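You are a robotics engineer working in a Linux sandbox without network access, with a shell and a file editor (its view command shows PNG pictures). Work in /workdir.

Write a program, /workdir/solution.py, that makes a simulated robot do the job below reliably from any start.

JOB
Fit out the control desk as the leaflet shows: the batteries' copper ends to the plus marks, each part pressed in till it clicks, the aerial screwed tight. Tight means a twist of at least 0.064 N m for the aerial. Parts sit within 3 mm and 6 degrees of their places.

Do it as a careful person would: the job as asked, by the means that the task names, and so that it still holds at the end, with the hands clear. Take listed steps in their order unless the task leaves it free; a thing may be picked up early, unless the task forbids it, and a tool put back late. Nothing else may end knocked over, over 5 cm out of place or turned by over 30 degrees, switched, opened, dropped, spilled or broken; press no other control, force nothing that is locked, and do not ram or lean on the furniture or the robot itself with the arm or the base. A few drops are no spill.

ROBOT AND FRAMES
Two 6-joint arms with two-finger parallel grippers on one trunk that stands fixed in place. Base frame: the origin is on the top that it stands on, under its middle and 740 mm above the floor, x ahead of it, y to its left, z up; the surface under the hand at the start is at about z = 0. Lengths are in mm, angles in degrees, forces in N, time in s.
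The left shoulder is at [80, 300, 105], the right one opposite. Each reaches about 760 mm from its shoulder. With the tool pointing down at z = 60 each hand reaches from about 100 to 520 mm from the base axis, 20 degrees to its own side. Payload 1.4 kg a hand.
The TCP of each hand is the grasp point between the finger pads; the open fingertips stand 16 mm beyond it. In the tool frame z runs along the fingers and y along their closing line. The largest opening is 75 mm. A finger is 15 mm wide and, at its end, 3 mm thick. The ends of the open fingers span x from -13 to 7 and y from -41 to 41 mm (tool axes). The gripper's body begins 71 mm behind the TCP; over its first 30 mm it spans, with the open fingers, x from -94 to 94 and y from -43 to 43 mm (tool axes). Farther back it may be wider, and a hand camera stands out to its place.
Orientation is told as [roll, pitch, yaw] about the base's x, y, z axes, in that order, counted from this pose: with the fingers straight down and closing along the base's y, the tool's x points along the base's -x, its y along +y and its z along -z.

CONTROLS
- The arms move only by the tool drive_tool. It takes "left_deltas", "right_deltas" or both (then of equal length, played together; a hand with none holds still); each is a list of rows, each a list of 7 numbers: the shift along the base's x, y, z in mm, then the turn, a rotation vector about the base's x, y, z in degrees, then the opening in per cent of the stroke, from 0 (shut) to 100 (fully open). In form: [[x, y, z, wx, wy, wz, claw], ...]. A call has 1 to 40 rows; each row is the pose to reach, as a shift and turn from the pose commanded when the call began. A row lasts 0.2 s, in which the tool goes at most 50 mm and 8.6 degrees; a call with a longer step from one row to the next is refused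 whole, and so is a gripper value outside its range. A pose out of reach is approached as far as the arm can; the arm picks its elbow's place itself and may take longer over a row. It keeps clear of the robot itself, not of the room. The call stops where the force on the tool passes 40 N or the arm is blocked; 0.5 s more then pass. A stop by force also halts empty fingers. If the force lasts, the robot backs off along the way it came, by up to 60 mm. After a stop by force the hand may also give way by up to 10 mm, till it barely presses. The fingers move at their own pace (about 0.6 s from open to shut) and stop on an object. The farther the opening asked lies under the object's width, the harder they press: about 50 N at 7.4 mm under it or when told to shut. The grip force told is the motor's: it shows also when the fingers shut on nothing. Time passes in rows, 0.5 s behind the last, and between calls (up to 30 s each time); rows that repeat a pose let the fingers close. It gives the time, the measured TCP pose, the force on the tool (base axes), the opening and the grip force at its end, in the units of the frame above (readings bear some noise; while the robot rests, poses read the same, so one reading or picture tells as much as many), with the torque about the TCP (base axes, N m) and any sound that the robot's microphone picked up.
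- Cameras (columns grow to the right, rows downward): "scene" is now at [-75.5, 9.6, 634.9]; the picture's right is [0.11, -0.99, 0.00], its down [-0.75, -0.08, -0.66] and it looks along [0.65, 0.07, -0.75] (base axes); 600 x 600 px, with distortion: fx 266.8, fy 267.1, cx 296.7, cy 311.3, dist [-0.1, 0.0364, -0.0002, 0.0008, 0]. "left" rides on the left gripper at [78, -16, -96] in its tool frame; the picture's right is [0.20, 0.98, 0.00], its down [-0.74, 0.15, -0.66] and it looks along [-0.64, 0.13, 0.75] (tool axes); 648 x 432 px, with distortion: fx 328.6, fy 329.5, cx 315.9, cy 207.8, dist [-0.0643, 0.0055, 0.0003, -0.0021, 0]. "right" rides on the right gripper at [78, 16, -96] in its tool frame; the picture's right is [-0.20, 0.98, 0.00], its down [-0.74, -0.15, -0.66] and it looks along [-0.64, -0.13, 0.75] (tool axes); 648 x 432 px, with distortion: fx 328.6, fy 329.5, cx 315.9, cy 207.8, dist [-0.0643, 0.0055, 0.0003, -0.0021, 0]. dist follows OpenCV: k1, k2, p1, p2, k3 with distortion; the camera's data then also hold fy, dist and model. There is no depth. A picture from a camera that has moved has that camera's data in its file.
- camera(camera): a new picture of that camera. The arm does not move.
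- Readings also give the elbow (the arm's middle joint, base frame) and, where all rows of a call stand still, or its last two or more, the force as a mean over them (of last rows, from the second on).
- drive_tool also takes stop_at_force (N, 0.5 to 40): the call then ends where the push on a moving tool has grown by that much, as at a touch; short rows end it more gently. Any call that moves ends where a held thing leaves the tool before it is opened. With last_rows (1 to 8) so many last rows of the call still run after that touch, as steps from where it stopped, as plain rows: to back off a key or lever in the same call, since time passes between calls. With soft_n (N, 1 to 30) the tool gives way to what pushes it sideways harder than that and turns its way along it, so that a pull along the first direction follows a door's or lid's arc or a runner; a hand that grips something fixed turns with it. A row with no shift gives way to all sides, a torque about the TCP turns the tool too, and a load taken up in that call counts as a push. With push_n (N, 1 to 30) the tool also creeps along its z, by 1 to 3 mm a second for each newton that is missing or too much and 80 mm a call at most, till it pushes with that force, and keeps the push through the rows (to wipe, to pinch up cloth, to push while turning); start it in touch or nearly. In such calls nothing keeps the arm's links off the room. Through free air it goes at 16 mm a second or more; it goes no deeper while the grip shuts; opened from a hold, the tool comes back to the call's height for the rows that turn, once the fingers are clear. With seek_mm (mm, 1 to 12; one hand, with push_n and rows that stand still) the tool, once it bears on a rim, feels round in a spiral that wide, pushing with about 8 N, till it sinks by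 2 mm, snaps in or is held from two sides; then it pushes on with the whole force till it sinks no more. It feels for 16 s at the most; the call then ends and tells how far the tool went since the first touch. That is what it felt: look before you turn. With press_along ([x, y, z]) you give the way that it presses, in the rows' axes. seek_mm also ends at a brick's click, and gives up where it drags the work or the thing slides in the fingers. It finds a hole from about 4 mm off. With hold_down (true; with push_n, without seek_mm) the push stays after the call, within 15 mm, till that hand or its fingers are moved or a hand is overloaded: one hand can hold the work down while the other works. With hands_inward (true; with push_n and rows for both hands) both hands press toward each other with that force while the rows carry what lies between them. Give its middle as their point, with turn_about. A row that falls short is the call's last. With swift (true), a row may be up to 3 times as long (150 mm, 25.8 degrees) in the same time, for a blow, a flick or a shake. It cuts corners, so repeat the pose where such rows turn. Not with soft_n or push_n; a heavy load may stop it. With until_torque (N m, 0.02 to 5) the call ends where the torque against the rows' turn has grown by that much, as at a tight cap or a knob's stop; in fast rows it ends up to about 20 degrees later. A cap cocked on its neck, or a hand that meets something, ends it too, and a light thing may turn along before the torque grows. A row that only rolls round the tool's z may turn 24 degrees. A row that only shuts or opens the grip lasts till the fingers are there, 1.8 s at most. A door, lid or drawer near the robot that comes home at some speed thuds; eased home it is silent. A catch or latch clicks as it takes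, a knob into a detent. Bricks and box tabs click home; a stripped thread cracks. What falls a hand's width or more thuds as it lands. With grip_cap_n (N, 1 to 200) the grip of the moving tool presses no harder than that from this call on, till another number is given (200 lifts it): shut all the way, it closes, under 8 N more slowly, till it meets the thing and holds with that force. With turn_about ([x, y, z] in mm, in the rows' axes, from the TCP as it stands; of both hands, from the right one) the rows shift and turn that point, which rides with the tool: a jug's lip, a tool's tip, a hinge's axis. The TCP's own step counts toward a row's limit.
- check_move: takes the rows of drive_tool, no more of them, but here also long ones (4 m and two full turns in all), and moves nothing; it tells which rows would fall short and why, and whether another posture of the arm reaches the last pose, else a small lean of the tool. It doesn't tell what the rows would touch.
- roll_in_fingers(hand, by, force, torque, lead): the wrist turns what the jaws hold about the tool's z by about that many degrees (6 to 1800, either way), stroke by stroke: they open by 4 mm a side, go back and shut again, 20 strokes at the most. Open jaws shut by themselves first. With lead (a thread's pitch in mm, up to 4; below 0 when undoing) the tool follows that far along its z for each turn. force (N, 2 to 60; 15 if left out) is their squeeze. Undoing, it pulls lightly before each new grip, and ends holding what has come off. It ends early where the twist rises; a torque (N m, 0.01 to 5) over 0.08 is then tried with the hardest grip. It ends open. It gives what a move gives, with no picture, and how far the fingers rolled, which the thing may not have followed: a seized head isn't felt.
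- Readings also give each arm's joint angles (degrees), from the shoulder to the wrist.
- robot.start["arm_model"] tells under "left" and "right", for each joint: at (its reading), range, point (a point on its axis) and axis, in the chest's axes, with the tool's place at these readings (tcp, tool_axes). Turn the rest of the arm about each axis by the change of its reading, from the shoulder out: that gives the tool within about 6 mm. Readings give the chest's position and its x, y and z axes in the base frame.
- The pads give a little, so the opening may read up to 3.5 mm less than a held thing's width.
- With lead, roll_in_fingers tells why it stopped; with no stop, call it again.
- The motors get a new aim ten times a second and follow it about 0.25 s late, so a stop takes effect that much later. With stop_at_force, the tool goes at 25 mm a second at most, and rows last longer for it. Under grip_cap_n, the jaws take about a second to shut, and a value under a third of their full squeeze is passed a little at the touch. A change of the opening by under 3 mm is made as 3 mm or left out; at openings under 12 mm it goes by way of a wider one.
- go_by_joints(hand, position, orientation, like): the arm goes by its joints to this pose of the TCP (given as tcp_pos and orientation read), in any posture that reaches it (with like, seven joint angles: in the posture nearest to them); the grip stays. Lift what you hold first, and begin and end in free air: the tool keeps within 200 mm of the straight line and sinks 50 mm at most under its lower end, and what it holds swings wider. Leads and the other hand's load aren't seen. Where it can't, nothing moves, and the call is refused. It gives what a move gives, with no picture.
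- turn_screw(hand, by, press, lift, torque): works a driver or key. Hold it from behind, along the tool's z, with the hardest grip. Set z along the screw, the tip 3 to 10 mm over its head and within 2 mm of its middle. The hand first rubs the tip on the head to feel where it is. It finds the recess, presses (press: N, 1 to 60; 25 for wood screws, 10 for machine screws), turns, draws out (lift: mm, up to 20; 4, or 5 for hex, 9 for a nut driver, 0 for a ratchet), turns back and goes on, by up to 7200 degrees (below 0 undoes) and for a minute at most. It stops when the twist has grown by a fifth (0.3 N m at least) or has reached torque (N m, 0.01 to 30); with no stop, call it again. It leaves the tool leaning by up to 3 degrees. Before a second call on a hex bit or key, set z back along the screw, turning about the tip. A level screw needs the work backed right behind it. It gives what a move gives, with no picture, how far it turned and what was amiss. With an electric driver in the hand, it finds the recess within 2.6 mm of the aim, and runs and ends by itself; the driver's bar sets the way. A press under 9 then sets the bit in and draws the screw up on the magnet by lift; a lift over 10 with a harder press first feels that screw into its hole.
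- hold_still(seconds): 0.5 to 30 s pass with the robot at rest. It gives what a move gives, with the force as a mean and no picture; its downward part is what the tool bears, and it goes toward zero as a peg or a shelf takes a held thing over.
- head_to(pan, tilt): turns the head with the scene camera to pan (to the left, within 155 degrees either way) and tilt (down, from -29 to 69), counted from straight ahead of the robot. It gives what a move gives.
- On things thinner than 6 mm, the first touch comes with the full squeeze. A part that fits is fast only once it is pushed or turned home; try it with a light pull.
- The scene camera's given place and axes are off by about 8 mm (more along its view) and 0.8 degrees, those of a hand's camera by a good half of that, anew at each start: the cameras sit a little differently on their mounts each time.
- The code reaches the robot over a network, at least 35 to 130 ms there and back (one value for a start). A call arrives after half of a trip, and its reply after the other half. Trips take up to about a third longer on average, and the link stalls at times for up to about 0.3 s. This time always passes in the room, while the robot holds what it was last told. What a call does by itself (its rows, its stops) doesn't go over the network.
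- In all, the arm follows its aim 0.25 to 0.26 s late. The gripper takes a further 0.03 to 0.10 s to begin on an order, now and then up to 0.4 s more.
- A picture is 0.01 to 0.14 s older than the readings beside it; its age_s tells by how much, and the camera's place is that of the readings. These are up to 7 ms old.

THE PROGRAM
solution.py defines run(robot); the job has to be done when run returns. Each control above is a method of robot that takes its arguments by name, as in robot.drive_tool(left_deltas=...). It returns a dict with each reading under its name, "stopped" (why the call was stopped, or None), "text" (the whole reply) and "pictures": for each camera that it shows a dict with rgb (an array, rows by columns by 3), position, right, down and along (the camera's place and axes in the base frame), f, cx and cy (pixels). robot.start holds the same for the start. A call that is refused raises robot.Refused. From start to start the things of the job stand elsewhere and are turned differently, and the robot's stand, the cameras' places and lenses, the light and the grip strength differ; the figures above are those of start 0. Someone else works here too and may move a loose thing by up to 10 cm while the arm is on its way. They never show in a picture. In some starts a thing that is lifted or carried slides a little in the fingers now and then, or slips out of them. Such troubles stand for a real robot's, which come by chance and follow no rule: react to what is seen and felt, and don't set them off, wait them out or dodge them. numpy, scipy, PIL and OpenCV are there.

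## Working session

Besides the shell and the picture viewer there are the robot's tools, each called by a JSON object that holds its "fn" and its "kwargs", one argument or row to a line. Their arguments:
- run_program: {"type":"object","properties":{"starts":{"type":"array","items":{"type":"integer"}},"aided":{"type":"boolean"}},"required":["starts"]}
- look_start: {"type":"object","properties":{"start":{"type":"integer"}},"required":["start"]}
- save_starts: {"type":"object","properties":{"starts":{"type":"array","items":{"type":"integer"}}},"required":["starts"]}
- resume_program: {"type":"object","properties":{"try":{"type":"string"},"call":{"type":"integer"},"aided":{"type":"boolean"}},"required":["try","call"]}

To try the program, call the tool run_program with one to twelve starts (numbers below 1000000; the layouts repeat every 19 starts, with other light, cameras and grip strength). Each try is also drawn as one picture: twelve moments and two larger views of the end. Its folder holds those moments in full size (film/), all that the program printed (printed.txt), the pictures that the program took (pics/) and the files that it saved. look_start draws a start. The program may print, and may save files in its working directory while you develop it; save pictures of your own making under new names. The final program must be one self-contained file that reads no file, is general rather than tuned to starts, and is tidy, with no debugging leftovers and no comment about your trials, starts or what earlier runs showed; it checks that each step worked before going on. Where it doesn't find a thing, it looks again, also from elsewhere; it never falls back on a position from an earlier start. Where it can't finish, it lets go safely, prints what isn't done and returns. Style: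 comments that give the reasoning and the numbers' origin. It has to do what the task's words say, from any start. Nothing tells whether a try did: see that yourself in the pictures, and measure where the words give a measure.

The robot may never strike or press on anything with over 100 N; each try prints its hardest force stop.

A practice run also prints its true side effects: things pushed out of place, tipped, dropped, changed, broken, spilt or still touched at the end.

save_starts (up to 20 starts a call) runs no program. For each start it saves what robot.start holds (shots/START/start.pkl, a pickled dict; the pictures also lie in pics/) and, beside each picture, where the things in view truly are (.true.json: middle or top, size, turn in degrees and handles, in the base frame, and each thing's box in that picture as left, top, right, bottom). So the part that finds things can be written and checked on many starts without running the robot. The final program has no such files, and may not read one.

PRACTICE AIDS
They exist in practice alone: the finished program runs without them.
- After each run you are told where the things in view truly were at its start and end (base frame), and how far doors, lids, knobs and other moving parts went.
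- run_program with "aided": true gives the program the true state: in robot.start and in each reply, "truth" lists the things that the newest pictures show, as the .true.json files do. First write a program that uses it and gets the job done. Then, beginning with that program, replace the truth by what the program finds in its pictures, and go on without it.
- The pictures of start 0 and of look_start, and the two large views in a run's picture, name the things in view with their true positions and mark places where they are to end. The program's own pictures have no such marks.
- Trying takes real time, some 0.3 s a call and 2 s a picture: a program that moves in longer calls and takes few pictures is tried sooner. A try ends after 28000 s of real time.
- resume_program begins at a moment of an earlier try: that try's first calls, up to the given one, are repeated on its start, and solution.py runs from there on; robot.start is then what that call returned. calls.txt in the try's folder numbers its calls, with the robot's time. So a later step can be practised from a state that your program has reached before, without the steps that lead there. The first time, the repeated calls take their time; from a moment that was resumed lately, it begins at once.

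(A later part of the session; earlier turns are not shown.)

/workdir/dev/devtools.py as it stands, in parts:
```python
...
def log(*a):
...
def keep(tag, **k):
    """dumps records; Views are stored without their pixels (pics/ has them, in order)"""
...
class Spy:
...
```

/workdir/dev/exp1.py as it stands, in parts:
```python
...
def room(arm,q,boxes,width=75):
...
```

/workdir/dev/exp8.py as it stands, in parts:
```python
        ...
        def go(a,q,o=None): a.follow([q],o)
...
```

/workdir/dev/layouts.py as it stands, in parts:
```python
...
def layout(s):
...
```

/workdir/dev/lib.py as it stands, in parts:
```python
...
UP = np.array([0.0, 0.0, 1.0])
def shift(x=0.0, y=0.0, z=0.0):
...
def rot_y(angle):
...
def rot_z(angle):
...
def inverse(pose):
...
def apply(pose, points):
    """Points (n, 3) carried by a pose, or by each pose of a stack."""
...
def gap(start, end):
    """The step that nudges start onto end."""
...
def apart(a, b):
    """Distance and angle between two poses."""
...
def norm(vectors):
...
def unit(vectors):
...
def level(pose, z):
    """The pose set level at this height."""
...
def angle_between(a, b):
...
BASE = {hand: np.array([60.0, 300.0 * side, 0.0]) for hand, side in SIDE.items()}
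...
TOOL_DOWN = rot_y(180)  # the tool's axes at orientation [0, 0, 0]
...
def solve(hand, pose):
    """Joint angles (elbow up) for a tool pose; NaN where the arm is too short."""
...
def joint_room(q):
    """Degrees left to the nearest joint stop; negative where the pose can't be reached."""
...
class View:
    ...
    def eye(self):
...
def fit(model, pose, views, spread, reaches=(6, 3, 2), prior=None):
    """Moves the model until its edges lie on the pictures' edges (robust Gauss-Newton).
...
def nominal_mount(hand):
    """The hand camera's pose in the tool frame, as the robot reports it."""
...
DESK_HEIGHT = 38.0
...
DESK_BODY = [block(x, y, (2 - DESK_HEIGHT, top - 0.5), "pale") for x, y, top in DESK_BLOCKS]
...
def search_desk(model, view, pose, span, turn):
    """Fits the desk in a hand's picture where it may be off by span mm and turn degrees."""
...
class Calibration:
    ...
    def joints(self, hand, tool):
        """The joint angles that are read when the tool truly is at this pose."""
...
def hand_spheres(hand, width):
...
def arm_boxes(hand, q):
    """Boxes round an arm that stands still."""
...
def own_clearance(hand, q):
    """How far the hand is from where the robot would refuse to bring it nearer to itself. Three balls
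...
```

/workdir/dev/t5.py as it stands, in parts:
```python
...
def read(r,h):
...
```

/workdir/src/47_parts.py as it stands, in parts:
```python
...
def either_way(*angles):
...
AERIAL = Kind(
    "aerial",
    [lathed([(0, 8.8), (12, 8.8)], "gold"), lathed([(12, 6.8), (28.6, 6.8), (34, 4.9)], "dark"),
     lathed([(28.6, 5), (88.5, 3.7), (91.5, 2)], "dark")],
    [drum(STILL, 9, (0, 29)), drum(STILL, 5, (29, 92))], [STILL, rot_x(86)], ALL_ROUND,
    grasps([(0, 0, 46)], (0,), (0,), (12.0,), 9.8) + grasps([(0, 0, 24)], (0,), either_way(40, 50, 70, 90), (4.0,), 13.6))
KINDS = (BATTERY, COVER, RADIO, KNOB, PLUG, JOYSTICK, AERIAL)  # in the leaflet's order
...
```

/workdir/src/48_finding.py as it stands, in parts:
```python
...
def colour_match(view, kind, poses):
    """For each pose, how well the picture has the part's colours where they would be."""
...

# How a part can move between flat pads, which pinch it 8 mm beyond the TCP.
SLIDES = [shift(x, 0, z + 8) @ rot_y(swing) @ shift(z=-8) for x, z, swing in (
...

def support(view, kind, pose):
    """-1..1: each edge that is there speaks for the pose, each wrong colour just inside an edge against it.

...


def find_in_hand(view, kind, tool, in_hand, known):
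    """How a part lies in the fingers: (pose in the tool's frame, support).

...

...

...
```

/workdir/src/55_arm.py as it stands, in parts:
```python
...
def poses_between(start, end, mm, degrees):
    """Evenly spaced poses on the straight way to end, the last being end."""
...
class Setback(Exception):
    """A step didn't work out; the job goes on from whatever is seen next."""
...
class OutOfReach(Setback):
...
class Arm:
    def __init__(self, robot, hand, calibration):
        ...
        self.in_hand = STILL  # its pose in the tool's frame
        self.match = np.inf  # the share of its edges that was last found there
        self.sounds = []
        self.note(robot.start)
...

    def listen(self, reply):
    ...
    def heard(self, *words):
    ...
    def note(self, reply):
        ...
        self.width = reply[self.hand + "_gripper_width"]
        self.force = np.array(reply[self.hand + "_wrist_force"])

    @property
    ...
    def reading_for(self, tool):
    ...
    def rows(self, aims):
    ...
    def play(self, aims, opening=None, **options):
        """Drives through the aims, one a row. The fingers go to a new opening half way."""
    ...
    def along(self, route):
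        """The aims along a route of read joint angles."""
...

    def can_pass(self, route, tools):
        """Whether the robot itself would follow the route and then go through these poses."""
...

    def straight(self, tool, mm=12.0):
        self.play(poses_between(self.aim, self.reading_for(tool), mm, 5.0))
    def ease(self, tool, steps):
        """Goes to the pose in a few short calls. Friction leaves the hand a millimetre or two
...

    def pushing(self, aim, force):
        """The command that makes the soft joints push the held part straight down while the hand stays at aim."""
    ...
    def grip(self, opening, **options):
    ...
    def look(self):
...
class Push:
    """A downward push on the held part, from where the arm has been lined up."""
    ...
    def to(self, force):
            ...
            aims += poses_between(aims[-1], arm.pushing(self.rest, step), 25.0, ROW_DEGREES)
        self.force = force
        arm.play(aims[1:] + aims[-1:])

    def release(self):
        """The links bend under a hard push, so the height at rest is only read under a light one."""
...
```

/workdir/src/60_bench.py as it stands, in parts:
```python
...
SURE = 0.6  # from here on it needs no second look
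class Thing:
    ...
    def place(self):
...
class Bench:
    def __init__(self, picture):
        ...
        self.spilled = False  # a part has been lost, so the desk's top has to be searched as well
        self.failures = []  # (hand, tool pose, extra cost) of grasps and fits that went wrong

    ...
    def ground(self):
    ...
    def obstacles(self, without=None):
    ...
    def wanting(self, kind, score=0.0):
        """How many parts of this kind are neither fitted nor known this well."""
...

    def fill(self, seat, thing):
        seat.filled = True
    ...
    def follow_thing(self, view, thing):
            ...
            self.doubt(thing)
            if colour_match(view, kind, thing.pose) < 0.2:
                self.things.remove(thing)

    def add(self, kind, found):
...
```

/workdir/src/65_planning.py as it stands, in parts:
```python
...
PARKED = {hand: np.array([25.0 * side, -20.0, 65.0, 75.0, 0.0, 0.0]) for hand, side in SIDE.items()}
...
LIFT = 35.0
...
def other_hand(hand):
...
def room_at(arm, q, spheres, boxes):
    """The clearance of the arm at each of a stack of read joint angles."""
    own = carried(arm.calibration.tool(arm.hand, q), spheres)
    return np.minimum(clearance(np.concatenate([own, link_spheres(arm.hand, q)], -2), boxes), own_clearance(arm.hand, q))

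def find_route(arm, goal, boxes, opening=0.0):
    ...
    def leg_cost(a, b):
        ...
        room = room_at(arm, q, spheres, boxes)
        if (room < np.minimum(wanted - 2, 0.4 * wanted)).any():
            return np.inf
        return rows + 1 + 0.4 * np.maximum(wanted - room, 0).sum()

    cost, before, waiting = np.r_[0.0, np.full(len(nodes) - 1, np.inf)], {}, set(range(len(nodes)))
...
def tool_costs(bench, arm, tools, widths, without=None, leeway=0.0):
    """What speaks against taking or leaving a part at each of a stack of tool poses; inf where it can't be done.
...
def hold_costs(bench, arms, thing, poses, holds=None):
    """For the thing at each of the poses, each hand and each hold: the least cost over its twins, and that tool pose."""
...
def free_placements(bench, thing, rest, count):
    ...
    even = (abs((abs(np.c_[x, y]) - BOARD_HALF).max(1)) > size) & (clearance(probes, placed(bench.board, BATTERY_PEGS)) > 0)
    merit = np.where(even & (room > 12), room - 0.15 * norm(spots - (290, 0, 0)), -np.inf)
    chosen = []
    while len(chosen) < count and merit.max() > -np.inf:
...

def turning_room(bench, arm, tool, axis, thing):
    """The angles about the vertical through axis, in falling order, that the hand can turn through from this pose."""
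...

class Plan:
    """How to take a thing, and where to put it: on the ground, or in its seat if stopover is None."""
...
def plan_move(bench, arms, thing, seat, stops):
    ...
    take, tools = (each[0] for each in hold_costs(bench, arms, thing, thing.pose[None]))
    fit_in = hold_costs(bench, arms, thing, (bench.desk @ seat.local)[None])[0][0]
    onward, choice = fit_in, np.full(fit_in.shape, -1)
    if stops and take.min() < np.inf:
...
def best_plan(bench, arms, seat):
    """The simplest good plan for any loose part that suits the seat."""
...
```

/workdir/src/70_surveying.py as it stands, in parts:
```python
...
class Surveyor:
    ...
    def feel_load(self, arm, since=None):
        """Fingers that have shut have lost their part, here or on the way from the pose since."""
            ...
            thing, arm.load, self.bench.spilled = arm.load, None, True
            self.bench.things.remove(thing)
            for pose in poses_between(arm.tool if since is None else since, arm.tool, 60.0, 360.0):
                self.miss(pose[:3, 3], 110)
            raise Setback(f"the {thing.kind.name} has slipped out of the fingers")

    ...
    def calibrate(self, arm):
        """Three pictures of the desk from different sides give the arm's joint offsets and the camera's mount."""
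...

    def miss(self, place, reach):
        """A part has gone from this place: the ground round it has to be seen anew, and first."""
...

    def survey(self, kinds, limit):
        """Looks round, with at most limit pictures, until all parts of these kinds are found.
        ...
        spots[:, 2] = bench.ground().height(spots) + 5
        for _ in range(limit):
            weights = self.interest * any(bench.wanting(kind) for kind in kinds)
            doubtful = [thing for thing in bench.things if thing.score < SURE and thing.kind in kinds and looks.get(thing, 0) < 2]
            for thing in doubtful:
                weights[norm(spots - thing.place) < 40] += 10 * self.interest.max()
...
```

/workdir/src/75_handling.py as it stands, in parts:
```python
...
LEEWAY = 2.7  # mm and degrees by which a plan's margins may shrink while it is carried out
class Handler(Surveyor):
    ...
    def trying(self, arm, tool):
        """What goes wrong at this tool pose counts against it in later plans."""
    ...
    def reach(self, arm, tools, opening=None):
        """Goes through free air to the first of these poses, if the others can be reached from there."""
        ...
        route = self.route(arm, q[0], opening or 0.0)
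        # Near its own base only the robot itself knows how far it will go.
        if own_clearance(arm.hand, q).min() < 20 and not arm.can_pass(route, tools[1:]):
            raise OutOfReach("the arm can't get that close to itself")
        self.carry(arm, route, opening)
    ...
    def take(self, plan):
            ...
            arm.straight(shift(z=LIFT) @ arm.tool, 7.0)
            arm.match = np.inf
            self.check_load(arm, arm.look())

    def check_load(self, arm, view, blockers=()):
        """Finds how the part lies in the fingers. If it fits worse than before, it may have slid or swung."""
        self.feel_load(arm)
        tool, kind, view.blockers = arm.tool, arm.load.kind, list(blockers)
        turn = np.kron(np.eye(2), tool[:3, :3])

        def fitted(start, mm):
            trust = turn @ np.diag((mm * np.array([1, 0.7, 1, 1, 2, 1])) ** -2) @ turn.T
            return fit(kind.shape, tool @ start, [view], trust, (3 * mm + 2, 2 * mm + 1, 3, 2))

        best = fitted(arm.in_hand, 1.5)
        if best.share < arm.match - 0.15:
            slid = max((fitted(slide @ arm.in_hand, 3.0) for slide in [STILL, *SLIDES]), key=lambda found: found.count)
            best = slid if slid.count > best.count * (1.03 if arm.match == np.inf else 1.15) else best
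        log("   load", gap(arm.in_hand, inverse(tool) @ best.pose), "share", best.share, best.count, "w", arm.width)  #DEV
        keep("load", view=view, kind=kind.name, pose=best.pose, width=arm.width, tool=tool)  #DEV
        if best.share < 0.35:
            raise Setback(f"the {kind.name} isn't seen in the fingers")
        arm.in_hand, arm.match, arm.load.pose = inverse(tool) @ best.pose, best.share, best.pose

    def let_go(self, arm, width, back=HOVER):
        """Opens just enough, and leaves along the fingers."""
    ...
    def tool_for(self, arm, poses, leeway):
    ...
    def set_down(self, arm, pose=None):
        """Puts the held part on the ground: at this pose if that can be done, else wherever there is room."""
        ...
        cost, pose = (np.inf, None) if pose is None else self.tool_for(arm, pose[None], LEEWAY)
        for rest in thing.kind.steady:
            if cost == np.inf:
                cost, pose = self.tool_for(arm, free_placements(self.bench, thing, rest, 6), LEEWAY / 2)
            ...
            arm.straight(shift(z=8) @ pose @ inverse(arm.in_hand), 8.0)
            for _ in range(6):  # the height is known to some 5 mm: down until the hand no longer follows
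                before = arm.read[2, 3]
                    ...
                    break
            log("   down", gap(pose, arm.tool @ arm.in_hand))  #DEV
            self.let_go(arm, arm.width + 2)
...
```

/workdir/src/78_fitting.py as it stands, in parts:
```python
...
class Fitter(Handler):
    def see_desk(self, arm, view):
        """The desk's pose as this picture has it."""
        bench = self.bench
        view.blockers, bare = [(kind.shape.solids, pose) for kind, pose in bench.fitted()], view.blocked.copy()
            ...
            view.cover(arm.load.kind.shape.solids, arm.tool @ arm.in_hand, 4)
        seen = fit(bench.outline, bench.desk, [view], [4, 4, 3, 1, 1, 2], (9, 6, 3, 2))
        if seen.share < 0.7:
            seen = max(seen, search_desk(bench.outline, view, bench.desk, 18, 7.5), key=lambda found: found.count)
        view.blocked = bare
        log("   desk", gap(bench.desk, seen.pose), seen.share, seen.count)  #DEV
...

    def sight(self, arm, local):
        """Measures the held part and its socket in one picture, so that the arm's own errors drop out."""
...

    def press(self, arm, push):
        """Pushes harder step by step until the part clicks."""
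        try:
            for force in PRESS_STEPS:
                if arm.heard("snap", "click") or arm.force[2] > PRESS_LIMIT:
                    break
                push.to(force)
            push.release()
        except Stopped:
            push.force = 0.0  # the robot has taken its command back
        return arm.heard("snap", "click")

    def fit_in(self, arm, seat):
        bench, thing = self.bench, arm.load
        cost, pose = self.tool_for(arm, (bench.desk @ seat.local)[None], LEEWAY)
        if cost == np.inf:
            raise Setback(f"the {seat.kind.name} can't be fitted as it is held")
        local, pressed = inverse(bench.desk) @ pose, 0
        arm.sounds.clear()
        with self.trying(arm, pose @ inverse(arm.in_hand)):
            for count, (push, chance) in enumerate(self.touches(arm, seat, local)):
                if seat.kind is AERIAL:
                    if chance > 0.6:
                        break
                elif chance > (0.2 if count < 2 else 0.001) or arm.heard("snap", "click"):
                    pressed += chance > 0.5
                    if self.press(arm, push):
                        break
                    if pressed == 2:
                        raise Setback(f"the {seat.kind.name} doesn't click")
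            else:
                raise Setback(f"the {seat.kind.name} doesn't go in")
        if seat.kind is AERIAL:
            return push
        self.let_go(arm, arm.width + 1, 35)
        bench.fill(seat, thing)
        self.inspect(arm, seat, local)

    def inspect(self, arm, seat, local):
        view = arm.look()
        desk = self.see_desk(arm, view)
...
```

View /workdir/v/a.png

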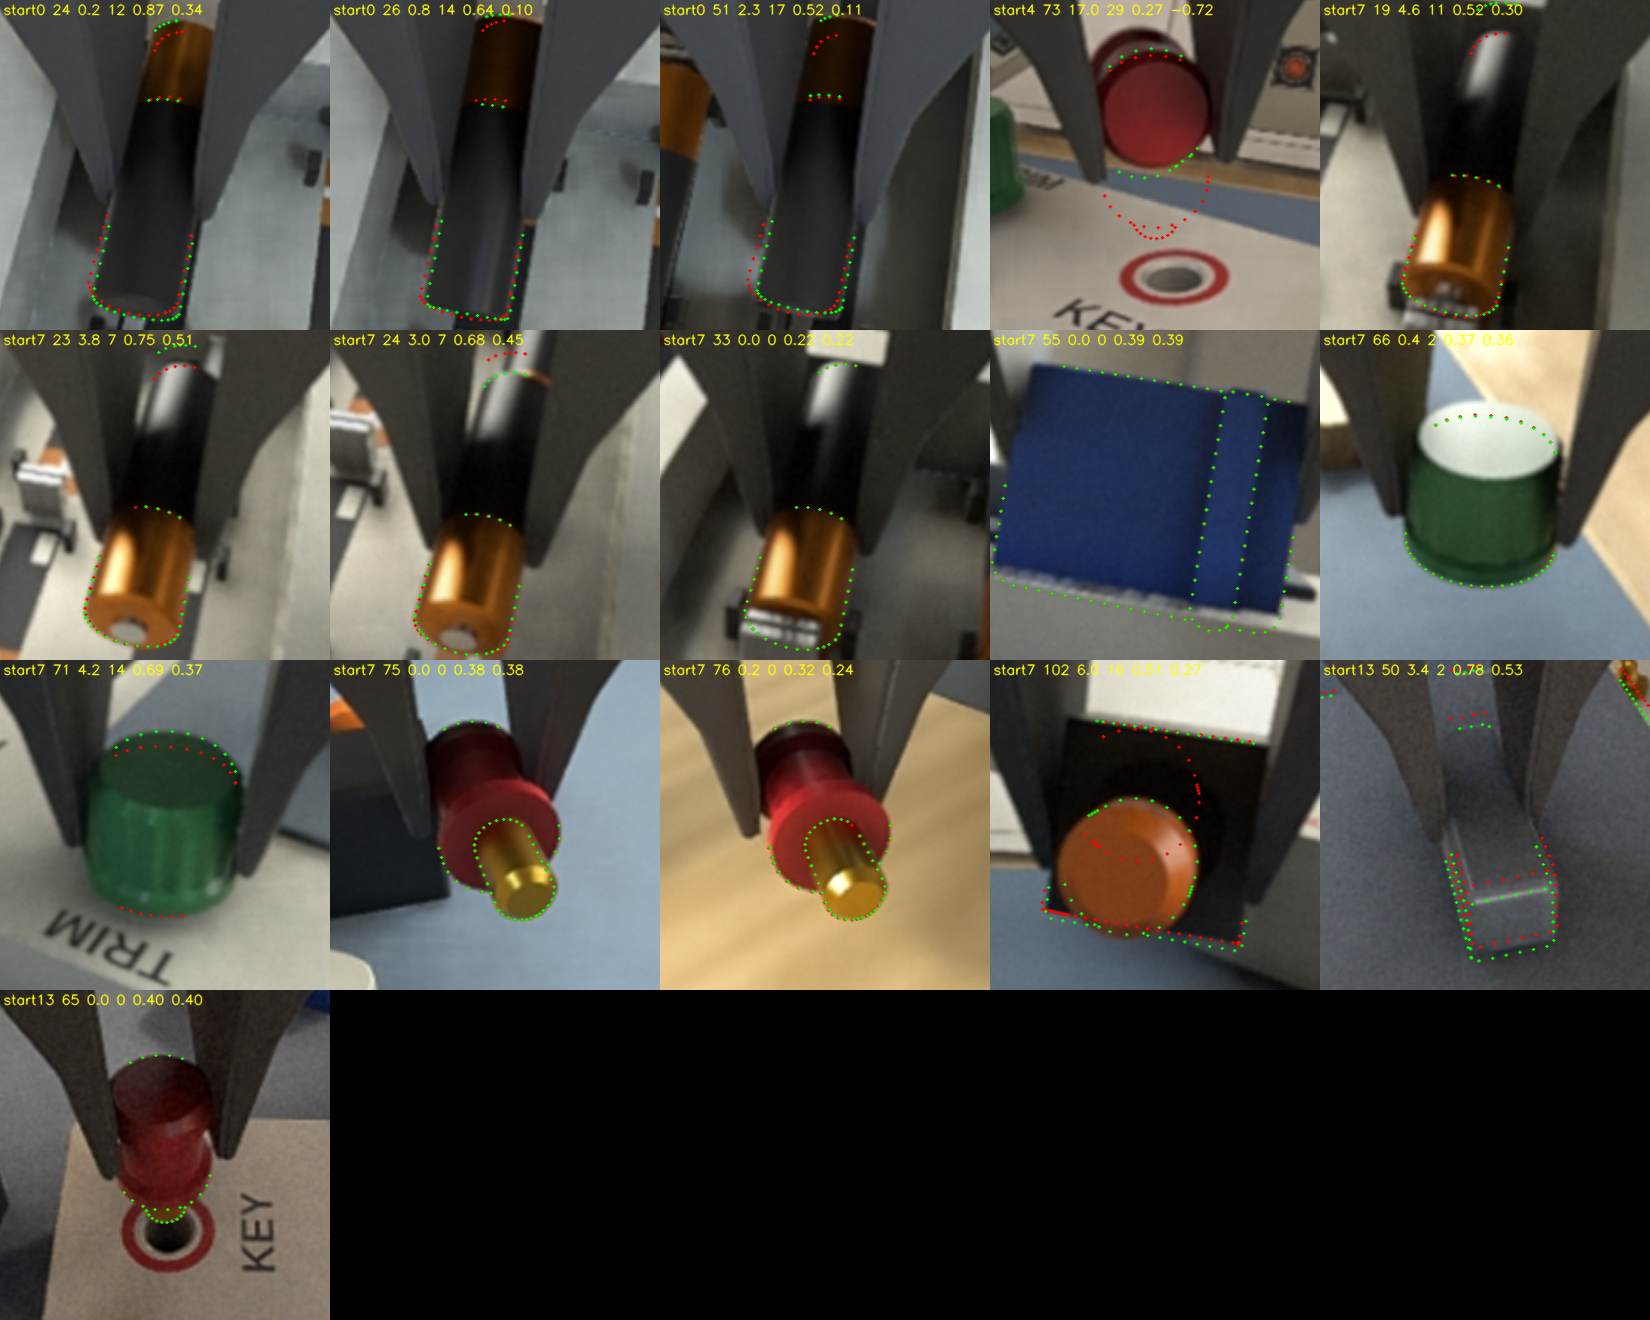

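```bash
cd /workdir && python3 - <<'E'
def sub(f,*pairs):
    s=open('src/'+f).read()
    for a,b in pairs:
        if isinstance(a,tuple):
            i=s.index(a[0]);j=s.index(a[1],i) if a[1] else len(s);s=s[:i]+b+s[j:]
        else:
            assert s.count(a)==1,(f,a,s.count(a));s=s.replace(a,b)
    open('src/'+f,'w').write(s)
import inspect
open('dev/ed.py','w').write('''def sub(f,*pairs):
    s=open('/workdir/src/'+f).read()
    for a,b in pairs:
        if isinstance(a,tuple):
            i=s.index(a[0]);j=s.index(a[1],i) if a[1] else len(s);s=s[:i]+b+s[j:]
        else:
            assert s.count(a)==1,(f,a,s.count(a));s=s.replace(a,b)
    open('/workdir/src/'+f,'w').write(s)
''')
sub('48_finding.py',
 (("# How a part can move between flat pads","def support"),'''def slide(x, z, swing):
    """How a part can move between flat pads, which pinch it 8 mm beyond the TCP."""
    return shift(x, 0, z + 8) @ rot_y(swing) @ shift(z=-8)


SLIDES = [slide(*move) for move in ((0, 0, 0), (5, 0, 0), (-5, 0, 0), (0, 5, 0), (0, -5, 0), (0, 10, 0))]
SLIDES += [slide(0, 0, swing) for swing in either_way(7, 15, 28)]
WIDE_SWINGS = [slide(0, 0, swing) for swing in either_way(42, 56, 70, 85)]


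'''),
 (("def find_in_hand",None),'''def find_in_hand(view, kind, tool, in_hand, earlier):
    """How a part lies in the fingers: (pose in the tool's frame, support).

    earlier: how it lay in the pictures since it was taken. A change from those has to be plain
    to be believed, as holes and printed marks behind the part offer edges of the same shape.
    """
    turn = np.kron(np.eye(2), tool[:3, :3])

    def fitted(start, mm):
        spread = np.array([mm, 0.2, mm, 0.3, 2 * mm, 0.3] if earlier else [mm, 0.7, mm, 1.5, 2 * mm, 1.5])
        found = fit(kind.shape, tool @ start, [view], turn @ np.diag(spread**-2) @ turn.T, (3 * mm + 2, 2 * mm + 1, 3, 2))
        return inverse(tool) @ found.pose

    def doubt(pose):
        mm = min(norm(apply(pose, kind.skin) - apply(before, kind.skin)).mean() for before in [in_hand, *earlier])
        return min(0.06 * mm, 0.12 + 0.01 * mm, 0.25) + 0.04 * (mm > 0) if earlier else min(0.015 * mm, 0.2)

    def best_of(poses):
        return max(((pose, support(view, kind, tool @ pose)) for pose in poses), key=lambda each: each[1] - doubt(each[0]))

    pose, score = best_of([*earlier[::-1], fitted(in_hand, 1.2)])
    for moves, enough in ((SLIDES, 0.85), (WIDE_SWINGS, 0.3)):
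        if score < enough:
            pose, score = best_of([pose, *[fitted(move @ in_hand, 2.5) for move in moves]])
    return pose, score
'''))
sub('47_parts.py',("either_way(40, 50, 70, 90), (4.0,), 13.6","either_way(40, 45, 50, 70, 90), (4.0,), 13.6"))
sub('55_arm.py',
 ("        self.match = np.inf  # the share of its edges that was last found there\n","        self.earlier = []  # how it has been seen to lie there\n"),
 ("""        self.force = np.array(reply[self.hand + "_wrist_force"])
""","""        self.force, self.moment = np.array(reply[self.hand + "_wrist_force"]), np.array(reply[self.hand + "_moment"])
"""),
 (("    def can_pass","    def straight"),'''    def allows(self, aims):
        """Whether the robot itself would go through these aims. It only has to be asked near its own body."""
        if own_clearance(self.hand, solve(self.hand, np.array(aims))).min() > 45:
            return True
        return "short" not in self.listen(self.robot.check_move(**{self.hand + "_deltas": self.rows(aims)}))["text"]

    def can_pass(self, route, tools):
        """Whether it would follow the route and then go through these poses."""
        aims = self.along(route)
        return self.allows([*aims[::-1][::len(aims) // 30 + 1][::-1], *self.reading_for(tools)])

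'''),
 ("    def pushing(self",'''    def lower(self, most):
        """Goes straight down in short steps until the hand no longer follows."""
        for _ in np.arange(0, most, 3.0):
            before = self.read[2, 3]
            self.play([shift(z=-3) @ self.aim])
            if before - self.read[2, 3] < 1.3:
                break

    def pushing(self'''),
 ("        self.force = force\n        arm.play","""        if force > self.force and not arm.allows(aims):
            raise OutOfReach("the arm can't push there")
        self.force = force
        arm.play"""))
sub('60_bench.py',
 ("        self.failures = []","        self.gone = []  # places near which a part has been lost\n        self.failures = []"),
 ("""            if colour_match(view, kind, thing.pose) < 0.2:
                self.things.remove(thing)
""","""            if colour_match(view, kind, thing.pose) < 0.2:
                self.lose(thing, [thing.place])
"""),
 ("    def fill(self",'''    def lose(self, thing, places):
        self.things.remove(thing)
        self.gone += places

    def fill(self'''))
sub('65_planning.py',
 ("boxes), own_clearance(arm.hand, q))","boxes), own_clearance(arm.hand, q) + 5)"),
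 ("""        if (room < np.minimum(wanted - 2, 0.4 * wanted)).any():
            return np.inf
        return rows + 1 + 0.4 * np.maximum(wanted - room, 0).sum()
""","""        if room.min() < min(end_room.min(), 3) - 3:
            return np.inf
        needed = np.minimum(wanted - 2, 0.4 * wanted)
        return rows + 1 + 0.4 * np.maximum(wanted - room, 0).sum() + 20 * np.maximum(needed - room, 0).sum()
"""),
 ("    merit = np.where(even & (room > 12), room - 0.15 * norm(spots - (290, 0, 0)), -np.inf)\n",
  """    cramped = np.maximum(220 - norm(spots[:, None] - [*BASE.values(), (0, 0, 0)]).min(1), 0)  # by the robot's own body
    merit = np.where(even & (room > 12), room - 0.15 * norm(spots - (290, 0, 0)) - 0.6 * cramped, -np.inf)
"""),
 (("def turning_room","class Plan"),'''def turning_room(bench, arm, thing, pose, in_hand):
    """The longest run of clockwise turns about the thing's axis, from this pose, that the hand can go through with it."""
    angles = np.arange(360, -361, -8.0)
    q = arm.calibration.joints(arm.hand, pose @ rot_z(angles) @ inverse(in_hand))
    clear = joint_room(q) > 6
    idle = other_hand(arm.hand)
    boxes = bench.obstacles(thing) + arm_boxes(idle, PARKED[idle])
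    if clear.any():
        clear[clear] = room_at(arm, q[clear], hand_spheres(arm.hand, 24), boxes) > 15
    runs = np.cumsum(~clear)
    return angles[clear & (runs == np.bincount(runs, clear).argmax())]


def fit_costs(bench, arms, thing, seat):
    """For each hand and hold, what speaks against fitting the thing so."""
    kind, pose = thing.kind, bench.desk @ seat.local
    costs = hold_costs(bench, arms, thing, pose[None])[0][0]
    # From low down the camera can't tell where the socket is.
    costs += 3 * np.maximum(angle_between((kind.holds @ nominal_mount("left"))[:, :3, 3] + seat.local[2, 3] * UP, UP) - 60, 0)
    if kind is AERIAL:  # it is screwed on from straight above, in strokes as long as can be
        costs[:, 1:] = np.inf
        for side, arm in enumerate(arms):
            stroke = 8 * (len(turning_room(bench, arm, thing, pose, inverse(kind.holds[0]))) - 1)
            costs[side, 0] += 1.5 * max(150 - stroke, 0) if stroke > 30 else np.inf
    return costs


'''),
 ("    fit_in = hold_costs(bench, arms, thing, (bench.desk @ seat.local)[None])[0][0]\n","    fit_in = fit_costs(bench, arms, thing, seat)\n"))
sub('70_surveying.py',
 (("            self.bench.things.remove(thing)","            raise Setback(f\"the {thing"),"""            self.bench.lose(thing, [pose[:3, 3] for pose in poses_between(arm.tool if since is None else since, arm.tool, 60.0, 360.0)])
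"""),
 (("    def miss(self","    def survey"),""),
 ("""        for _ in range(limit):
""","""        for _ in range(limit):
            while bench.gone:  # the ground round such a place has to be seen anew, and first
                self.interest = np.maximum(self.interest, 0.2 + 10 * (norm((spots - bench.gone.pop())[:, :2]) < 115))
"""))
sub('75_handling.py',
 ("""        # Near its own base only the robot itself knows how far it will go.
        if own_clearance(arm.hand, q).min() < 20 and not arm.can_pass(route, tools[1:]):
""","        if not arm.can_pass(route, tools[1:]):\n"),
 ("arm.match = np.inf","arm.earlier = []"),
 (("    def check_load","    def let_go"),'''    def check_load(self, arm, view, blockers=()):
        """Finds how the part lies in the fingers, as it may have slid or swung."""
        self.feel_load(arm)
        kind, view.blockers = arm.load.kind, list(blockers)
        in_hand, score = find_in_hand(view, kind, arm.tool, arm.in_hand, arm.earlier)
        log("   load", gap(arm.in_hand, in_hand), "support", score, "w", arm.width)  #DEV
        keep("load", view=view, kind=kind.name, pose=arm.tool @ in_hand, width=arm.width, tool=arm.tool)  #DEV
        if score < 0.05:
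            raise Setback(f"the {kind.name} isn't seen in the fingers")
        arm.in_hand, arm.load.pose = in_hand, arm.tool @ in_hand
        arm.earlier = [pose for pose in arm.earlier if pose is not in_hand] + [in_hand]

    def withdraw(self, arm):
        """Takes a low hand straight up out of whatever it was doing."""
        with suppress(Setback):
            arm.play([arm.read])
            height = arm.tool[2, 3] - self.bench.ground().height(arm.tool[:3, 3])
            if height < DESK_HEIGHT + 40:
                arm.straight(shift(z=LIFT) @ arm.tool, 7.0)

'''),
 ("""        for rest in thing.kind.steady:
""","""        # A part that has swung in the fingers may have to be put down as it hangs, and settle by itself.
        hanging = TOOL_DOWN @ arm.in_hand
        hanging[:3, 3] -= apply(hanging, [thing.kind.middle])[0]
        hanging[2, 3] += 6 - apply(hanging, thing.kind.shape.corners)[:, 2].min()
        for rest in [*thing.kind.steady, hanging]:
"""),
 (("            for _ in range(6):  # the height","            log(\"   down\""),"            arm.lower(24)\n"))
sub('78_fitting.py',
 ('''    def see_desk(self, arm, view):
        """The desk's pose as this picture has it."""
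''','''    def see_desk(self, arm, view, last=None):
        """The desk's pose as this picture has it. last: as it was seen from nearly the same place."""
'''),
 ("""        seen = fit(bench.outline, bench.desk, [view], [4, 4, 3, 1, 1, 2], (9, 6, 3, 2))
        if seen.share < 0.7:
            seen = max(seen, search_desk(bench.outline, view, bench.desk, 18, 7.5), key=lambda found: found.count)
""","""        if last is None:
            seen = fit(bench.outline, bench.desk, [view], [4, 4, 3, 1, 1, 2], (9, 6, 3, 2))
        else:
            seen = fit(bench.outline, last, [view], [1.5, 1.5, 1.5, 0.5, 0.5, 0.5], (5, 3, 2))
        if seen.share < 0.7:
            seen = max(seen, search_desk(bench.outline, view, bench.desk, 18, 7.5), key=lambda found: found.count * (1.25 if found is seen else 1))
"""),
 (("    def sight","    def press"),'''    def sight(self, arm, last=None):
        """Measures the held part and the desk in one picture, so that the arm's own errors drop out."""
        view = arm.look()
        desk = self.see_desk(arm, view, last)
        self.check_load(arm, view, [(DESK_BODY, desk)])
        keep("lineup", view=view, kind=arm.load.kind.name, pose=arm.load.pose, desk=desk, width=arm.width, tool=arm.tool)  #DEV
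        return desk

    def touches(self, arm, seat, local):
        """Sets the part on its socket again and again; yields the light push on it, and the chance that it is in."""
        self.reach(arm, shift(z=[max(LIFT, seat.depth + 24), 0]) @ self.bench.desk @ local @ inverse(arm.in_hand))
        desk = self.sight(arm)
        error = Misjudgement(unit((desk @ local - arm.tool @ arm.mount)[:3, 3]))
        for _ in range(7):
            aim = shift(*(error.likeliest() + seat.depth * UP))
            log("   aim", error.likeliest())  #DEV
            for _ in range(3):  # a part that has swung in the fingers changes the hand's pose, and needs another look
                self.make_sure_of_room(arm, local)
                arm.ease(shift(z=9) @ aim @ desk @ local @ inverse(arm.in_hand), 2)
                desk = self.sight(arm, desk)
                if (np.array(apart(shift(z=9) @ aim @ desk @ local, arm.load.pose)) < (4.5, 5)).all():
                    break
            self.make_sure_of_room(arm, local)
            arm.ease(shift(z=1) @ aim @ desk @ local @ inverse(arm.in_hand), 3)
            arm.lower(seat.depth + 4)
            push = Push(arm)
            push.to(TOUCH)
            desk = self.sight(arm, desk)
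            seen = gap(desk @ local, arm.load.pose)
            chance = error.entered(seen[:3], seat.depth)
            log("   touch", seen, "of", seat.depth, "chance", chance)  #DEV
            yield push, chance
            push.to(0.0)
            arm.straight(shift(z=max(seat.depth + 6 - seen[2], 6)) @ arm.tool, 4.0)

    def make_sure_of_room(self, arm, local):
        tool = self.bench.desk @ local @ inverse(arm.in_hand)
        if tool_costs(self.bench, arm, tool[None], arm.width, arm.load, LEEWAY)[0] == np.inf:
            raise Setback(f"the {arm.load.kind.name} can't be fitted as it lies in the fingers")

'''),
 (("    def press",None),'''    def press(self, arm, push):
        """Pushes harder step by step until the part clicks."""
        try:
            for force in PRESS_STEPS:
                if arm.heard("snap", "click") or arm.force[2] > PRESS_LIMIT:
                    break
                push.to(force)
        except Stopped:
            push.force = 0.0  # the robot has taken its command back
        finally:
            push.release()
        return arm.heard("snap", "click")

    def press_in(self, arm, seat):
        """Brings the held part into its socket and presses it home."""
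        bench, thing = self.bench, arm.load
        cost, pose = self.tool_for(arm, (bench.desk @ seat.local)[None], LEEWAY)
        if cost == np.inf:
            raise Setback(f"the {seat.kind.name} can't be fitted as it lies in the fingers")
        local, pressed = inverse(bench.desk) @ pose, 0
        arm.sounds.clear()
        with self.trying(arm, pose @ inverse(arm.in_hand)):
            for count, (push, chance) in enumerate(self.touches(arm, seat, local)):
                if chance > (0.2 if count < 2 else 0.001) or arm.heard("snap", "click"):
                    pressed += chance > 0.5
                    if self.press(arm, push):
                        break
                    if pressed == 2:
                        raise Setback(f"the {seat.kind.name} doesn't click")
            else:
                raise Setback(f"the {seat.kind.name} doesn't go in")
        bench.fill(seat, thing)
        self.let_go(arm, arm.width + 1, 35)
        self.inspect(arm, seat, local)

    def inspect(self, arm, seat, local):
        """How far above its seat the part is seen."""
        view = arm.look()
        desk = self.see_desk(arm, view)
        view.blockers = [(DESK_BODY, desk)]
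        found = fit(seat.kind.shape, desk @ local, [view], [0.7, 0.7, 4, 2, 2, 2], (8, 5, 3, 2))
        log("   seated", gap(desk @ local, found.pose), found.share, colour_match(view, seat.kind, found.pose))  #DEV
        keep("seated", view=view, kind=seat.kind.name, pose=found.pose, desk=desk, width=arm.width, tool=arm.tool)  #DEV
        return gap(desk @ local, found.pose)[2]
'''))
E
cat > dev/exp9.py <<'E'
def run(robot):
    robot=Spy(robot);S=Fitter(robot);b=S.bench
    for arm in S.arms: S.calibrate(arm)
    S.survey(KINDS,14);b.surveyed=True;seat=b.seats[-1]
    for n in range(5):
        try:
            for a in S.arms:
                if a.load is not None: S.withdraw(a);S.set_down(a)
            if b.wanting(seat.kind,SURE): S.survey([seat.kind],4)
            p=best_plan(b,S.arms,seat)
            log('PLAN',seat.kind.name,p.thing.place,p.arm.hand,p.hold,p.cost,p.stopover is not None)
            S.take(p);arm=p.arm
            if p.stopover is not None: S.set_down(arm,p.stopover);continue
            angles=turning_room(b,arm,p.thing,b.desk@seat.local,arm.in_hand);log('angles',angles)
            mid=len(angles)//2;angles=angles[max(0,mid-10):mid+11]
            local=seat.local@rot_z(angles[0])
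            for push,chance in S.touches(arm,seat,local):
                if chance>.6: break
            else: raise Setback('not in')
            break
        except Setback as e:
            log('SETBACK',e);print(e)
    push.to(2.0)
    pose=arm.tool@arm.in_hand;pose=level(pose,pose[2,3]);ih=inverse(pose)@arm.tool
    rest=arm.reading_for(pose@rot_z(angles-angles[0])@ih);down=np.array([shift(z=-2.5)@r for r in rest])
    done=0
    for k in range(14):
        try:
            arm.play(list(down[1:])+[down[-1]]*2,until_torque=0.08)
        except Stopped as e:
            log('STOP',e)
        turned=-gap(rest[0],arm.read)[5];done+=turned
        log('STROKE',k,turned,done,'M',arm.moment*1000,'F',arm.force,'lag',solve(arm.hand,arm.aim)-arm.q,arm.sounds)
        arm.grip(19,grip_cap_n=15)
        arm.play([rest[i] for i in range(len(rest)-1,-1,-1) if -(angles[i]-angles[0])<=turned+1]+[rest[0]])
        if k%2==0:
            b.seats[-1].filled=False;S.inspect(arm,seat,local)
        arm.grip(0)
    arm.grip(19,grip_cap_n=200);arm.load=None;arm.straight(shift(z=70)@arm.tool)
    print(arm.sounds)
E
python3 dev/build.py dev/exp9.py; python3 - <<'E'
import sys;sys.path.insert(0,'/workdir/dev')
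from layouts import layout
for s in range(19):
    print(s,[(t['name'][:8],[round(x) for x in t['centre']]) for t in layout(s) if t['name'].startswith(('aerial','arming','radio m','joy','trim'))])
E
```

```text
0 [('radio mo', [314, -232, 22]), ('trim kno', [234, -121, 19]), ('arming p', [246, -191, 18]), ('joystick', [439, 241, 25]), ('joystick', [313, -109, 25]), ('aerial', [352, 316, 55])]
1 [('radio mo', [242, -221, 26]), ('trim kno', [162, -164, 19]), ('arming p', [162, -210, 28]), ('joystick', [384, 18, 25]), ('joystick', [235, -145, 37]), ('aerial', [300, 318, 55])]
2 [('radio mo', [292, -171, 26]), ('trim kno', [222, -95, 19]), ('arming p', [244, -143, 18]), ('joystick', [450, 298, 25]), ('joystick', [314, -87, 25]), ('aerial', [350, 368, 55])]
3 [('radio mo', [263, -272, 22]), ('trim kno', [165, -194, 19]), ('arming p', [162, -260, 28]), ('joystick', [387, 183, 25]), ('joystick', [226, -196, 25]), ('aerial', [300, 268, 55])]
4 [('radio mo', [257, -271, 22]), ('trim kno', [308, -311, 19]), ('arming p', [212, -310, 28]), ('joystick', [415, 135, 37]), ('joystick', [308, -229, 25]), ('aerial', [350, 218, 55])]
5 [('radio mo', [242, -321, 26]), ('trim kno', [162, -230, 19]), ('arming p', [171, -342, 18]), ('joystick', [399, -26, 25]), ('joystick', [396, -107, 25]), ('aerial', [300, 218, 55])]
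6 [('radio mo', [292, -271, 26]), ('trim kno', [212, -180, 19]), ('arming p', [220, -289, 18]), ('joystick', [367, 197, 25]), ('joystick', [285, -195, 37]), ('aerial', [350, 268, 55])]
7 [('radio mo', [249, -221, 22]), ('trim kno', [212, -130, 19]), ('arming p', [257, -129, 18]), ('joystick', [416, 174, 25]), ('joystick', [318, -140, 25]), ('aerial', [350, 318, 55])]
8 [('radio mo', [260, -222, 22]), ('trim kno', [212, -130, 19]), ('arming p', [212, -210, 28]), ('joystick', [427, 127, 25]), ('joystick', [285, -145, 37]), ('aerial', [350, 318, 55])]
9 [('radio mo', [290, -237, 22]), ('trim kno', [212, -130, 19]), ('arming p', [207, -166, 18]), ('joystick', [401, 205, 25]), ('joystick', [269, -134, 25]), ('aerial', [350, 318, 55])]
10 [('radio mo', [278, -239, 22]), ('trim kno', [212, -130, 19]), ('arming p', [234, -191, 18]), ('joystick', [438, 154, 25]), ('joystick', [450, 21, 25]), ('aerial', [350, 318, 55])]
11 [('radio mo', [292, -121, 26]), ('trim kno', [208, -49, 19]), ('arming p', [240, -103, 18]), ('joystick', [451, 173, 25]), ('joystick', [304, 286, 25]), ('aerial', [350, 418, 55])]
12 [('radio mo', [292, -221, 26]), ('trim kno', [212, -130, 19]), ('arming p', [212, -210, 28]), ('joystick', [349, 201, 25]), ('joystick', [290, -110, 25]), ('aerial', [350, 318, 55])]
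13 [('radio mo', [296, -292, 22]), ('trim kno', [221, -271, 19]), ('arming p', [212, -310, 28]), ('joystick', [449, -34, 25]), ('joystick', [414, -184, 25]), ('aerial', [350, 218, 55])]
14 [('radio mo', [215, -327, 22]), ('trim kno', [161, -243, 19]), ('arming p', [162, -310, 28]), ('joystick', [403, -125, 25]), ('joystick', [249, -232, 25]), ('aerial', [300, 218, 55])]
15 [('radio mo', [292, -221, 26]), ('trim kno', [223, -154, 19]), ('arming p', [239, -222, 18]), ('joystick', [393, 250, 25]), ('joystick', [455, -50, 25]), ('aerial', [350, 318, 55])]
16 [('radio mo', [286, -87, 22]), ('trim kno', [212, -30, 19]), ('arming p', [212, -110, 28]), ('joystick', [333, 289, 25]), ('joystick', [353, -62, 25]), ('aerial', [350, 418, 55])]
17 [('radio mo', [276, -223, 22]), ('trim kno', [212, -131, 19]), ('arming p', [214, -211, 28]), ('joystick', [384, 169, 25]), ('joystick', [273, -117, 25]), ('aerial', [341, 319, 55])]
18 [('radio mo', [296, -305, 22]), ('trim kno', [230, -276, 19]), ('arming p', [217, -338, 18]), ('joystick', [440, 93, 25]), ('joystick', [279, -243, 37]), ('aerial', [346, 220, 55])]
```

{"fn": "run_program", "kwargs": {
  "starts": [0,5,11],
  "aided": true
}}

```text
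start 0: the program crashed; ended at 333 s after 166 calls; force stops 1, the hardest at 40 N; side effects: none; picture: runs/015_start0/film.png
truly, at the start (base frame, mm): control desk middle [324.0, 73.0, 35.0], turned -104.0 degrees; battery middle [202.0, 290.0, 16.0], turned -54.0 degrees; battery middle [256.0, 244.0, 16.0], turned 89.0 degrees; battery middle [302.0, 244.0, 16.0], turned -91.0 degrees; battery middle [453.0, 67.0, 16.0], turned -37.0 degrees; battery cover middle [401.0, -240.0, 20.0], turned 95.0 degrees; radio module middle [314.0, -232.0, 22.0], turned 74.0 degrees; trim knob middle [234.0, -121.0, 19.0], turned 106.0 degrees; arming plug middle [246.0, -191.0, 18.0], turned 28.0 degrees; joystick module middle [439.0, 241.0, 25.0], turned -14.0 degrees; joystick module middle [313.0, -109.0, 25.0], turned 133.0 degrees; aerial middle [352.0, 316.0, 55.0], turned -91.0 degrees; teal t-shirt middle [293.0, -461.0, 32.0], its own corners (two of the hem, then the upper outer ends) [[214.0, -465.0, 1.0], [286.0, -457.0, 1.0], [342.0, -559.0, 1.0], [238.0, -384.0, 1.0]], the middle of its top edge [377.0, -483.0, 5.0], 21% lying open; radio board middle [318.0, 38.0, 12.0], turned -91.0 degrees; duster middle [281.0, 564.0, 18.0], its own corners [[375.0, 616.0, 5.0], [372.0, 529.0, 10.0], [190.0, 557.0, 1.0], [243.0, 650.0, 1.0]], 25% lying open; control desk leaflet middle [602.0, 43.0, 133.0], turned -88.0 degrees
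truly, at the end (base frame, mm): control desk middle [325.0, 75.0, 35.0], turned -103.0 degrees; battery middle [201.0, 289.0, 16.0], turned -54.0 degrees; battery middle [256.0, 244.0, 16.0], turned 89.0 degrees; battery middle [302.0, 244.0, 16.0], turned -91.0 degrees; battery middle [452.0, 66.0, 16.0], turned -37.0 degrees; battery cover middle [401.0, -240.0, 20.0], turned 95.0 degrees; radio module middle [314.0, -232.0, 22.0], turned 74.0 degrees; trim knob middle [234.0, -121.0, 19.0], turned 106.0 degrees; arming plug middle [248.0, -189.0, 18.0], turned 37.0 degrees; joystick module middle [439.0, 241.0, 25.0], turned -14.0 degrees; joystick module middle [313.0, -109.0, 25.0], turned 133.0 degrees; aerial middle [389.0, 152.0, 96.0], turned -26.0 degrees; radio board middle [318.0, 39.0, 12.0], turned -91.0 degrees; control desk leaflet middle [602.0, 43.0, 133.0], turned -88.0 degrees; teal t-shirt middle [293.0, -461.0, 32.0], its own corners (two of the hem, then the upper outer ends) [[214.0, -465.0, 1.0], [286.0, -457.0, 1.0], [342.0, -559.0, 1.0], [238.0, -384.0, 1.0]], the middle of its top edge [377.0, -483.0, 5.0], 21% lying open
stopped in row 9 (left hand): the force on the tool passed its limit at 40 N (the readings are from after the stop); the commanded pose is now the measured one
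Traceback (most recent call last):
  File "solution.py", line 2341, in run
    arm.grip(19,grip_cap_n=200);arm.load=None;arm.straight(shift(z=70)@arm.tool)
                                              ~~~~~~~~~~~~^^^^^^^^^^^^^^^^^^^^^^
  File "solution.py", line 1403, in straight
    self.play(poses_between(self.aim, self.reading_for(tool), mm, 5.0))
    ~~~~~~~~~^^^^^^^^^^^^^^^^^^^^^^^^^^^^^^^^^^^^^^^^^^^^^^^^^^^^^^^^^^
  File "solution.py", line 1377, in play
    raise OutOfReach("the arm fell short of a pose")
<run_path>.OutOfReach: the arm fell short of a pose

start 5: the program ran to its end; ended at 333 s after 142 calls; force stops 0; side effects: none; picture: runs/015_start5/film.png
truly, at the start (base frame, mm): control desk middle [208.0, -41.0, 35.0], turned -33.0 degrees; battery middle [128.0, 152.0, 16.0], turned 28.0 degrees; battery middle [191.0, 239.0, 16.0], turned 116.0 degrees; battery middle [378.0, 77.0, 16.0], turned -101.0 degrees; battery middle [309.0, 148.0, 16.0], turned 43.0 degrees; battery cover middle [345.0, -282.0, 20.0], turned -87.0 degrees; radio module middle [242.0, -321.0, 26.0], turned -75.0 degrees; trim knob middle [162.0, -230.0, 19.0], turned -90.0 degrees; arming plug middle [171.0, -342.0, 18.0], turned 124.0 degrees; joystick module middle [399.0, -26.0, 25.0], turned -110.0 degrees; joystick module middle [396.0, -107.0, 25.0], turned 124.0 degrees; aerial middle [300.0, 218.0, 55.0], turned -90.0 degrees; duster middle [231.0, 464.0, 18.0], its own corners [[325.0, 516.0, 5.0], [322.0, 429.0, 10.0], [140.0, 457.0, 1.0], [193.0, 550.0, 1.0]], 25% lying open; radio board middle [270.0, -60.0, 12.0], turned -90.0 degrees; teal t-shirt middle [243.0, -561.0, 32.0], its own corners (two of the hem, then the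 upper outer ends) [[164.0, -565.0, 1.0], [236.0, -557.0, 1.0], [292.0, -659.0, 1.0], [188.0, -484.0, 1.0]], the middle of its top edge [327.0, -583.0, 5.0], 21% lying open; control desk leaflet middle [552.0, 5.0, 133.0], turned -91.0 degrees
truly, at the end (base frame, mm): control desk middle [208.0, -41.0, 35.0], turned -33.0 degrees; battery middle [128.0, 152.0, 16.0], turned 28.0 degrees; battery middle [191.0, 239.0, 16.0], turned 116.0 degrees; battery middle [378.0, 77.0, 16.0], turned -101.0 degrees; battery cover middle [345.0, -282.0, 20.0], turned -87.0 degrees; radio module middle [242.0, -321.0, 26.0], turned -75.0 degrees; trim knob middle [162.0, -230.0, 19.0], turned -90.0 degrees; arming plug middle [171.0, -342.0, 18.0], turned 124.0 degrees; joystick module middle [399.0, -26.0, 25.0], turned -110.0 degrees; joystick module middle [396.0, -107.0, 25.0], turned 125.0 degrees; aerial middle [157.0, 45.0, 96.0], turned 165.0 degrees; radio board middle [270.0, -60.0, 12.0], turned -90.0 degrees; control desk leaflet middle [552.0, 5.0, 133.0], turned -91.0 degrees; teal t-shirt middle [243.0, -561.0, 32.0], its own corners (two of the hem, then the upper outer ends) [[164.0, -565.0, 1.0], [236.0, -557.0, 1.0], [292.0, -659.0, 1.0], [188.0, -484.0, 1.0]], the middle of its top edge [327.0, -583.0, 5.0], 21% lying open
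[]

start 11: the program crashed; ended at 358 s after 212 calls; force stops 0; side effects: none; picture: runs/015_start11/film.png
truly, at the start (base frame, mm): control desk middle [266.0, 74.0, 35.0], turned 3.0 degrees; battery middle [184.0, 303.0, 16.0], turned 163.0 degrees; battery middle [255.0, 386.0, 16.0], turned 165.0 degrees; battery middle [301.0, 345.0, 16.0], turned -90.0 degrees; battery middle [347.0, 345.0, 16.0], turned -90.0 degrees; battery cover middle [395.0, -82.0, 20.0], turned -87.0 degrees; radio module middle [292.0, -121.0, 26.0], turned -75.0 degrees; trim knob middle [208.0, -49.0, 19.0], turned 85.0 degrees; arming plug middle [240.0, -103.0, 18.0], turned 4.0 degrees; joystick module middle [451.0, 173.0, 25.0], turned 81.0 degrees; joystick module middle [304.0, 286.0, 25.0], turned 122.0 degrees; aerial middle [350.0, 418.0, 55.0], turned -90.0 degrees; teal t-shirt middle [293.0, -361.0, 32.0], its own corners (two of the hem, then the upper outer ends) [[214.0, -365.0, 1.0], [286.0, -357.0, 1.0], [342.0, -459.0, 1.0], [238.0, -284.0, 1.0]], the middle of its top edge [377.0, -383.0, 5.0], 21% lying open; control desk leaflet middle [603.0, 251.0, 133.0], turned -90.0 degrees; radio board middle [320.0, 140.0, 12.0], turned -90.0 degrees; duster middle [281.0, 664.0, 18.0], its own corners [[375.0, 716.0, 5.0], [372.0, 629.0, 10.0], [190.0, 657.0, 1.0], [243.0, 750.0, 1.0]], 25% lying open
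truly, at the end (base frame, mm): control desk middle [266.0, 77.0, 35.0], turned 1.0 degrees; battery middle [184.0, 303.0, 16.0], turned 163.0 degrees; battery middle [255.0, 386.0, 16.0], turned 165.0 degrees; battery middle [301.0, 345.0, 16.0], turned -90.0 degrees; battery middle [347.0, 345.0, 16.0], turned -90.0 degrees; battery cover middle [395.0, -82.0, 20.0], turned -87.0 degrees; radio module middle [292.0, -121.0, 26.0], turned -75.0 degrees; trim knob middle [208.0, -49.0, 19.0], turned 85.0 degrees; arming plug middle [240.0, -103.0, 18.0], turned 4.0 degrees; joystick module middle [451.0, 173.0, 25.0], turned 81.0 degrees; joystick module middle [304.0, 286.0, 25.0], turned 123.0 degrees; aerial middle [176.0, 120.0, 96.0], turned 26.0 degrees; radio board middle [320.0, 140.0, 12.0], turned -90.0 degrees; teal t-shirt middle [293.0, -361.0, 32.0], its own corners (two of the hem, then the upper outer ends) [[214.0, -365.0, 1.0], [286.0, -357.0, 1.0], [342.0, -459.0, 1.0], [238.0, -284.0, 1.0]], the middle of its top edge [377.0, -383.0, 5.0], 21% lying open; control desk leaflet middle [603.0, 251.0, 133.0], turned -90.0 degrees
not in
Traceback (most recent call last):
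  File "solution.py", line 2341, in run
    arm.grip(19,grip_cap_n=200);arm.load=None;arm.straight(shift(z=70)@arm.tool)
                                              ~~~~~~~~~~~~^^^^^^^^^^^^^^^^^^^^^^
  File "solution.py", line 1403, in straight
    self.play(poses_between(self.aim, self.reading_for(tool), mm, 5.0))
    ~~~~~~~~~^^^^^^^^^^^^^^^^^^^^^^^^^^^^^^^^^^^^^^^^^^^^^^^^^^^^^^^^^^
  File "solution.py", line 1377, in play
    raise OutOfReach("the arm fell short of a pose")
<run_path>.OutOfReach: the arm fell short of a pose
```

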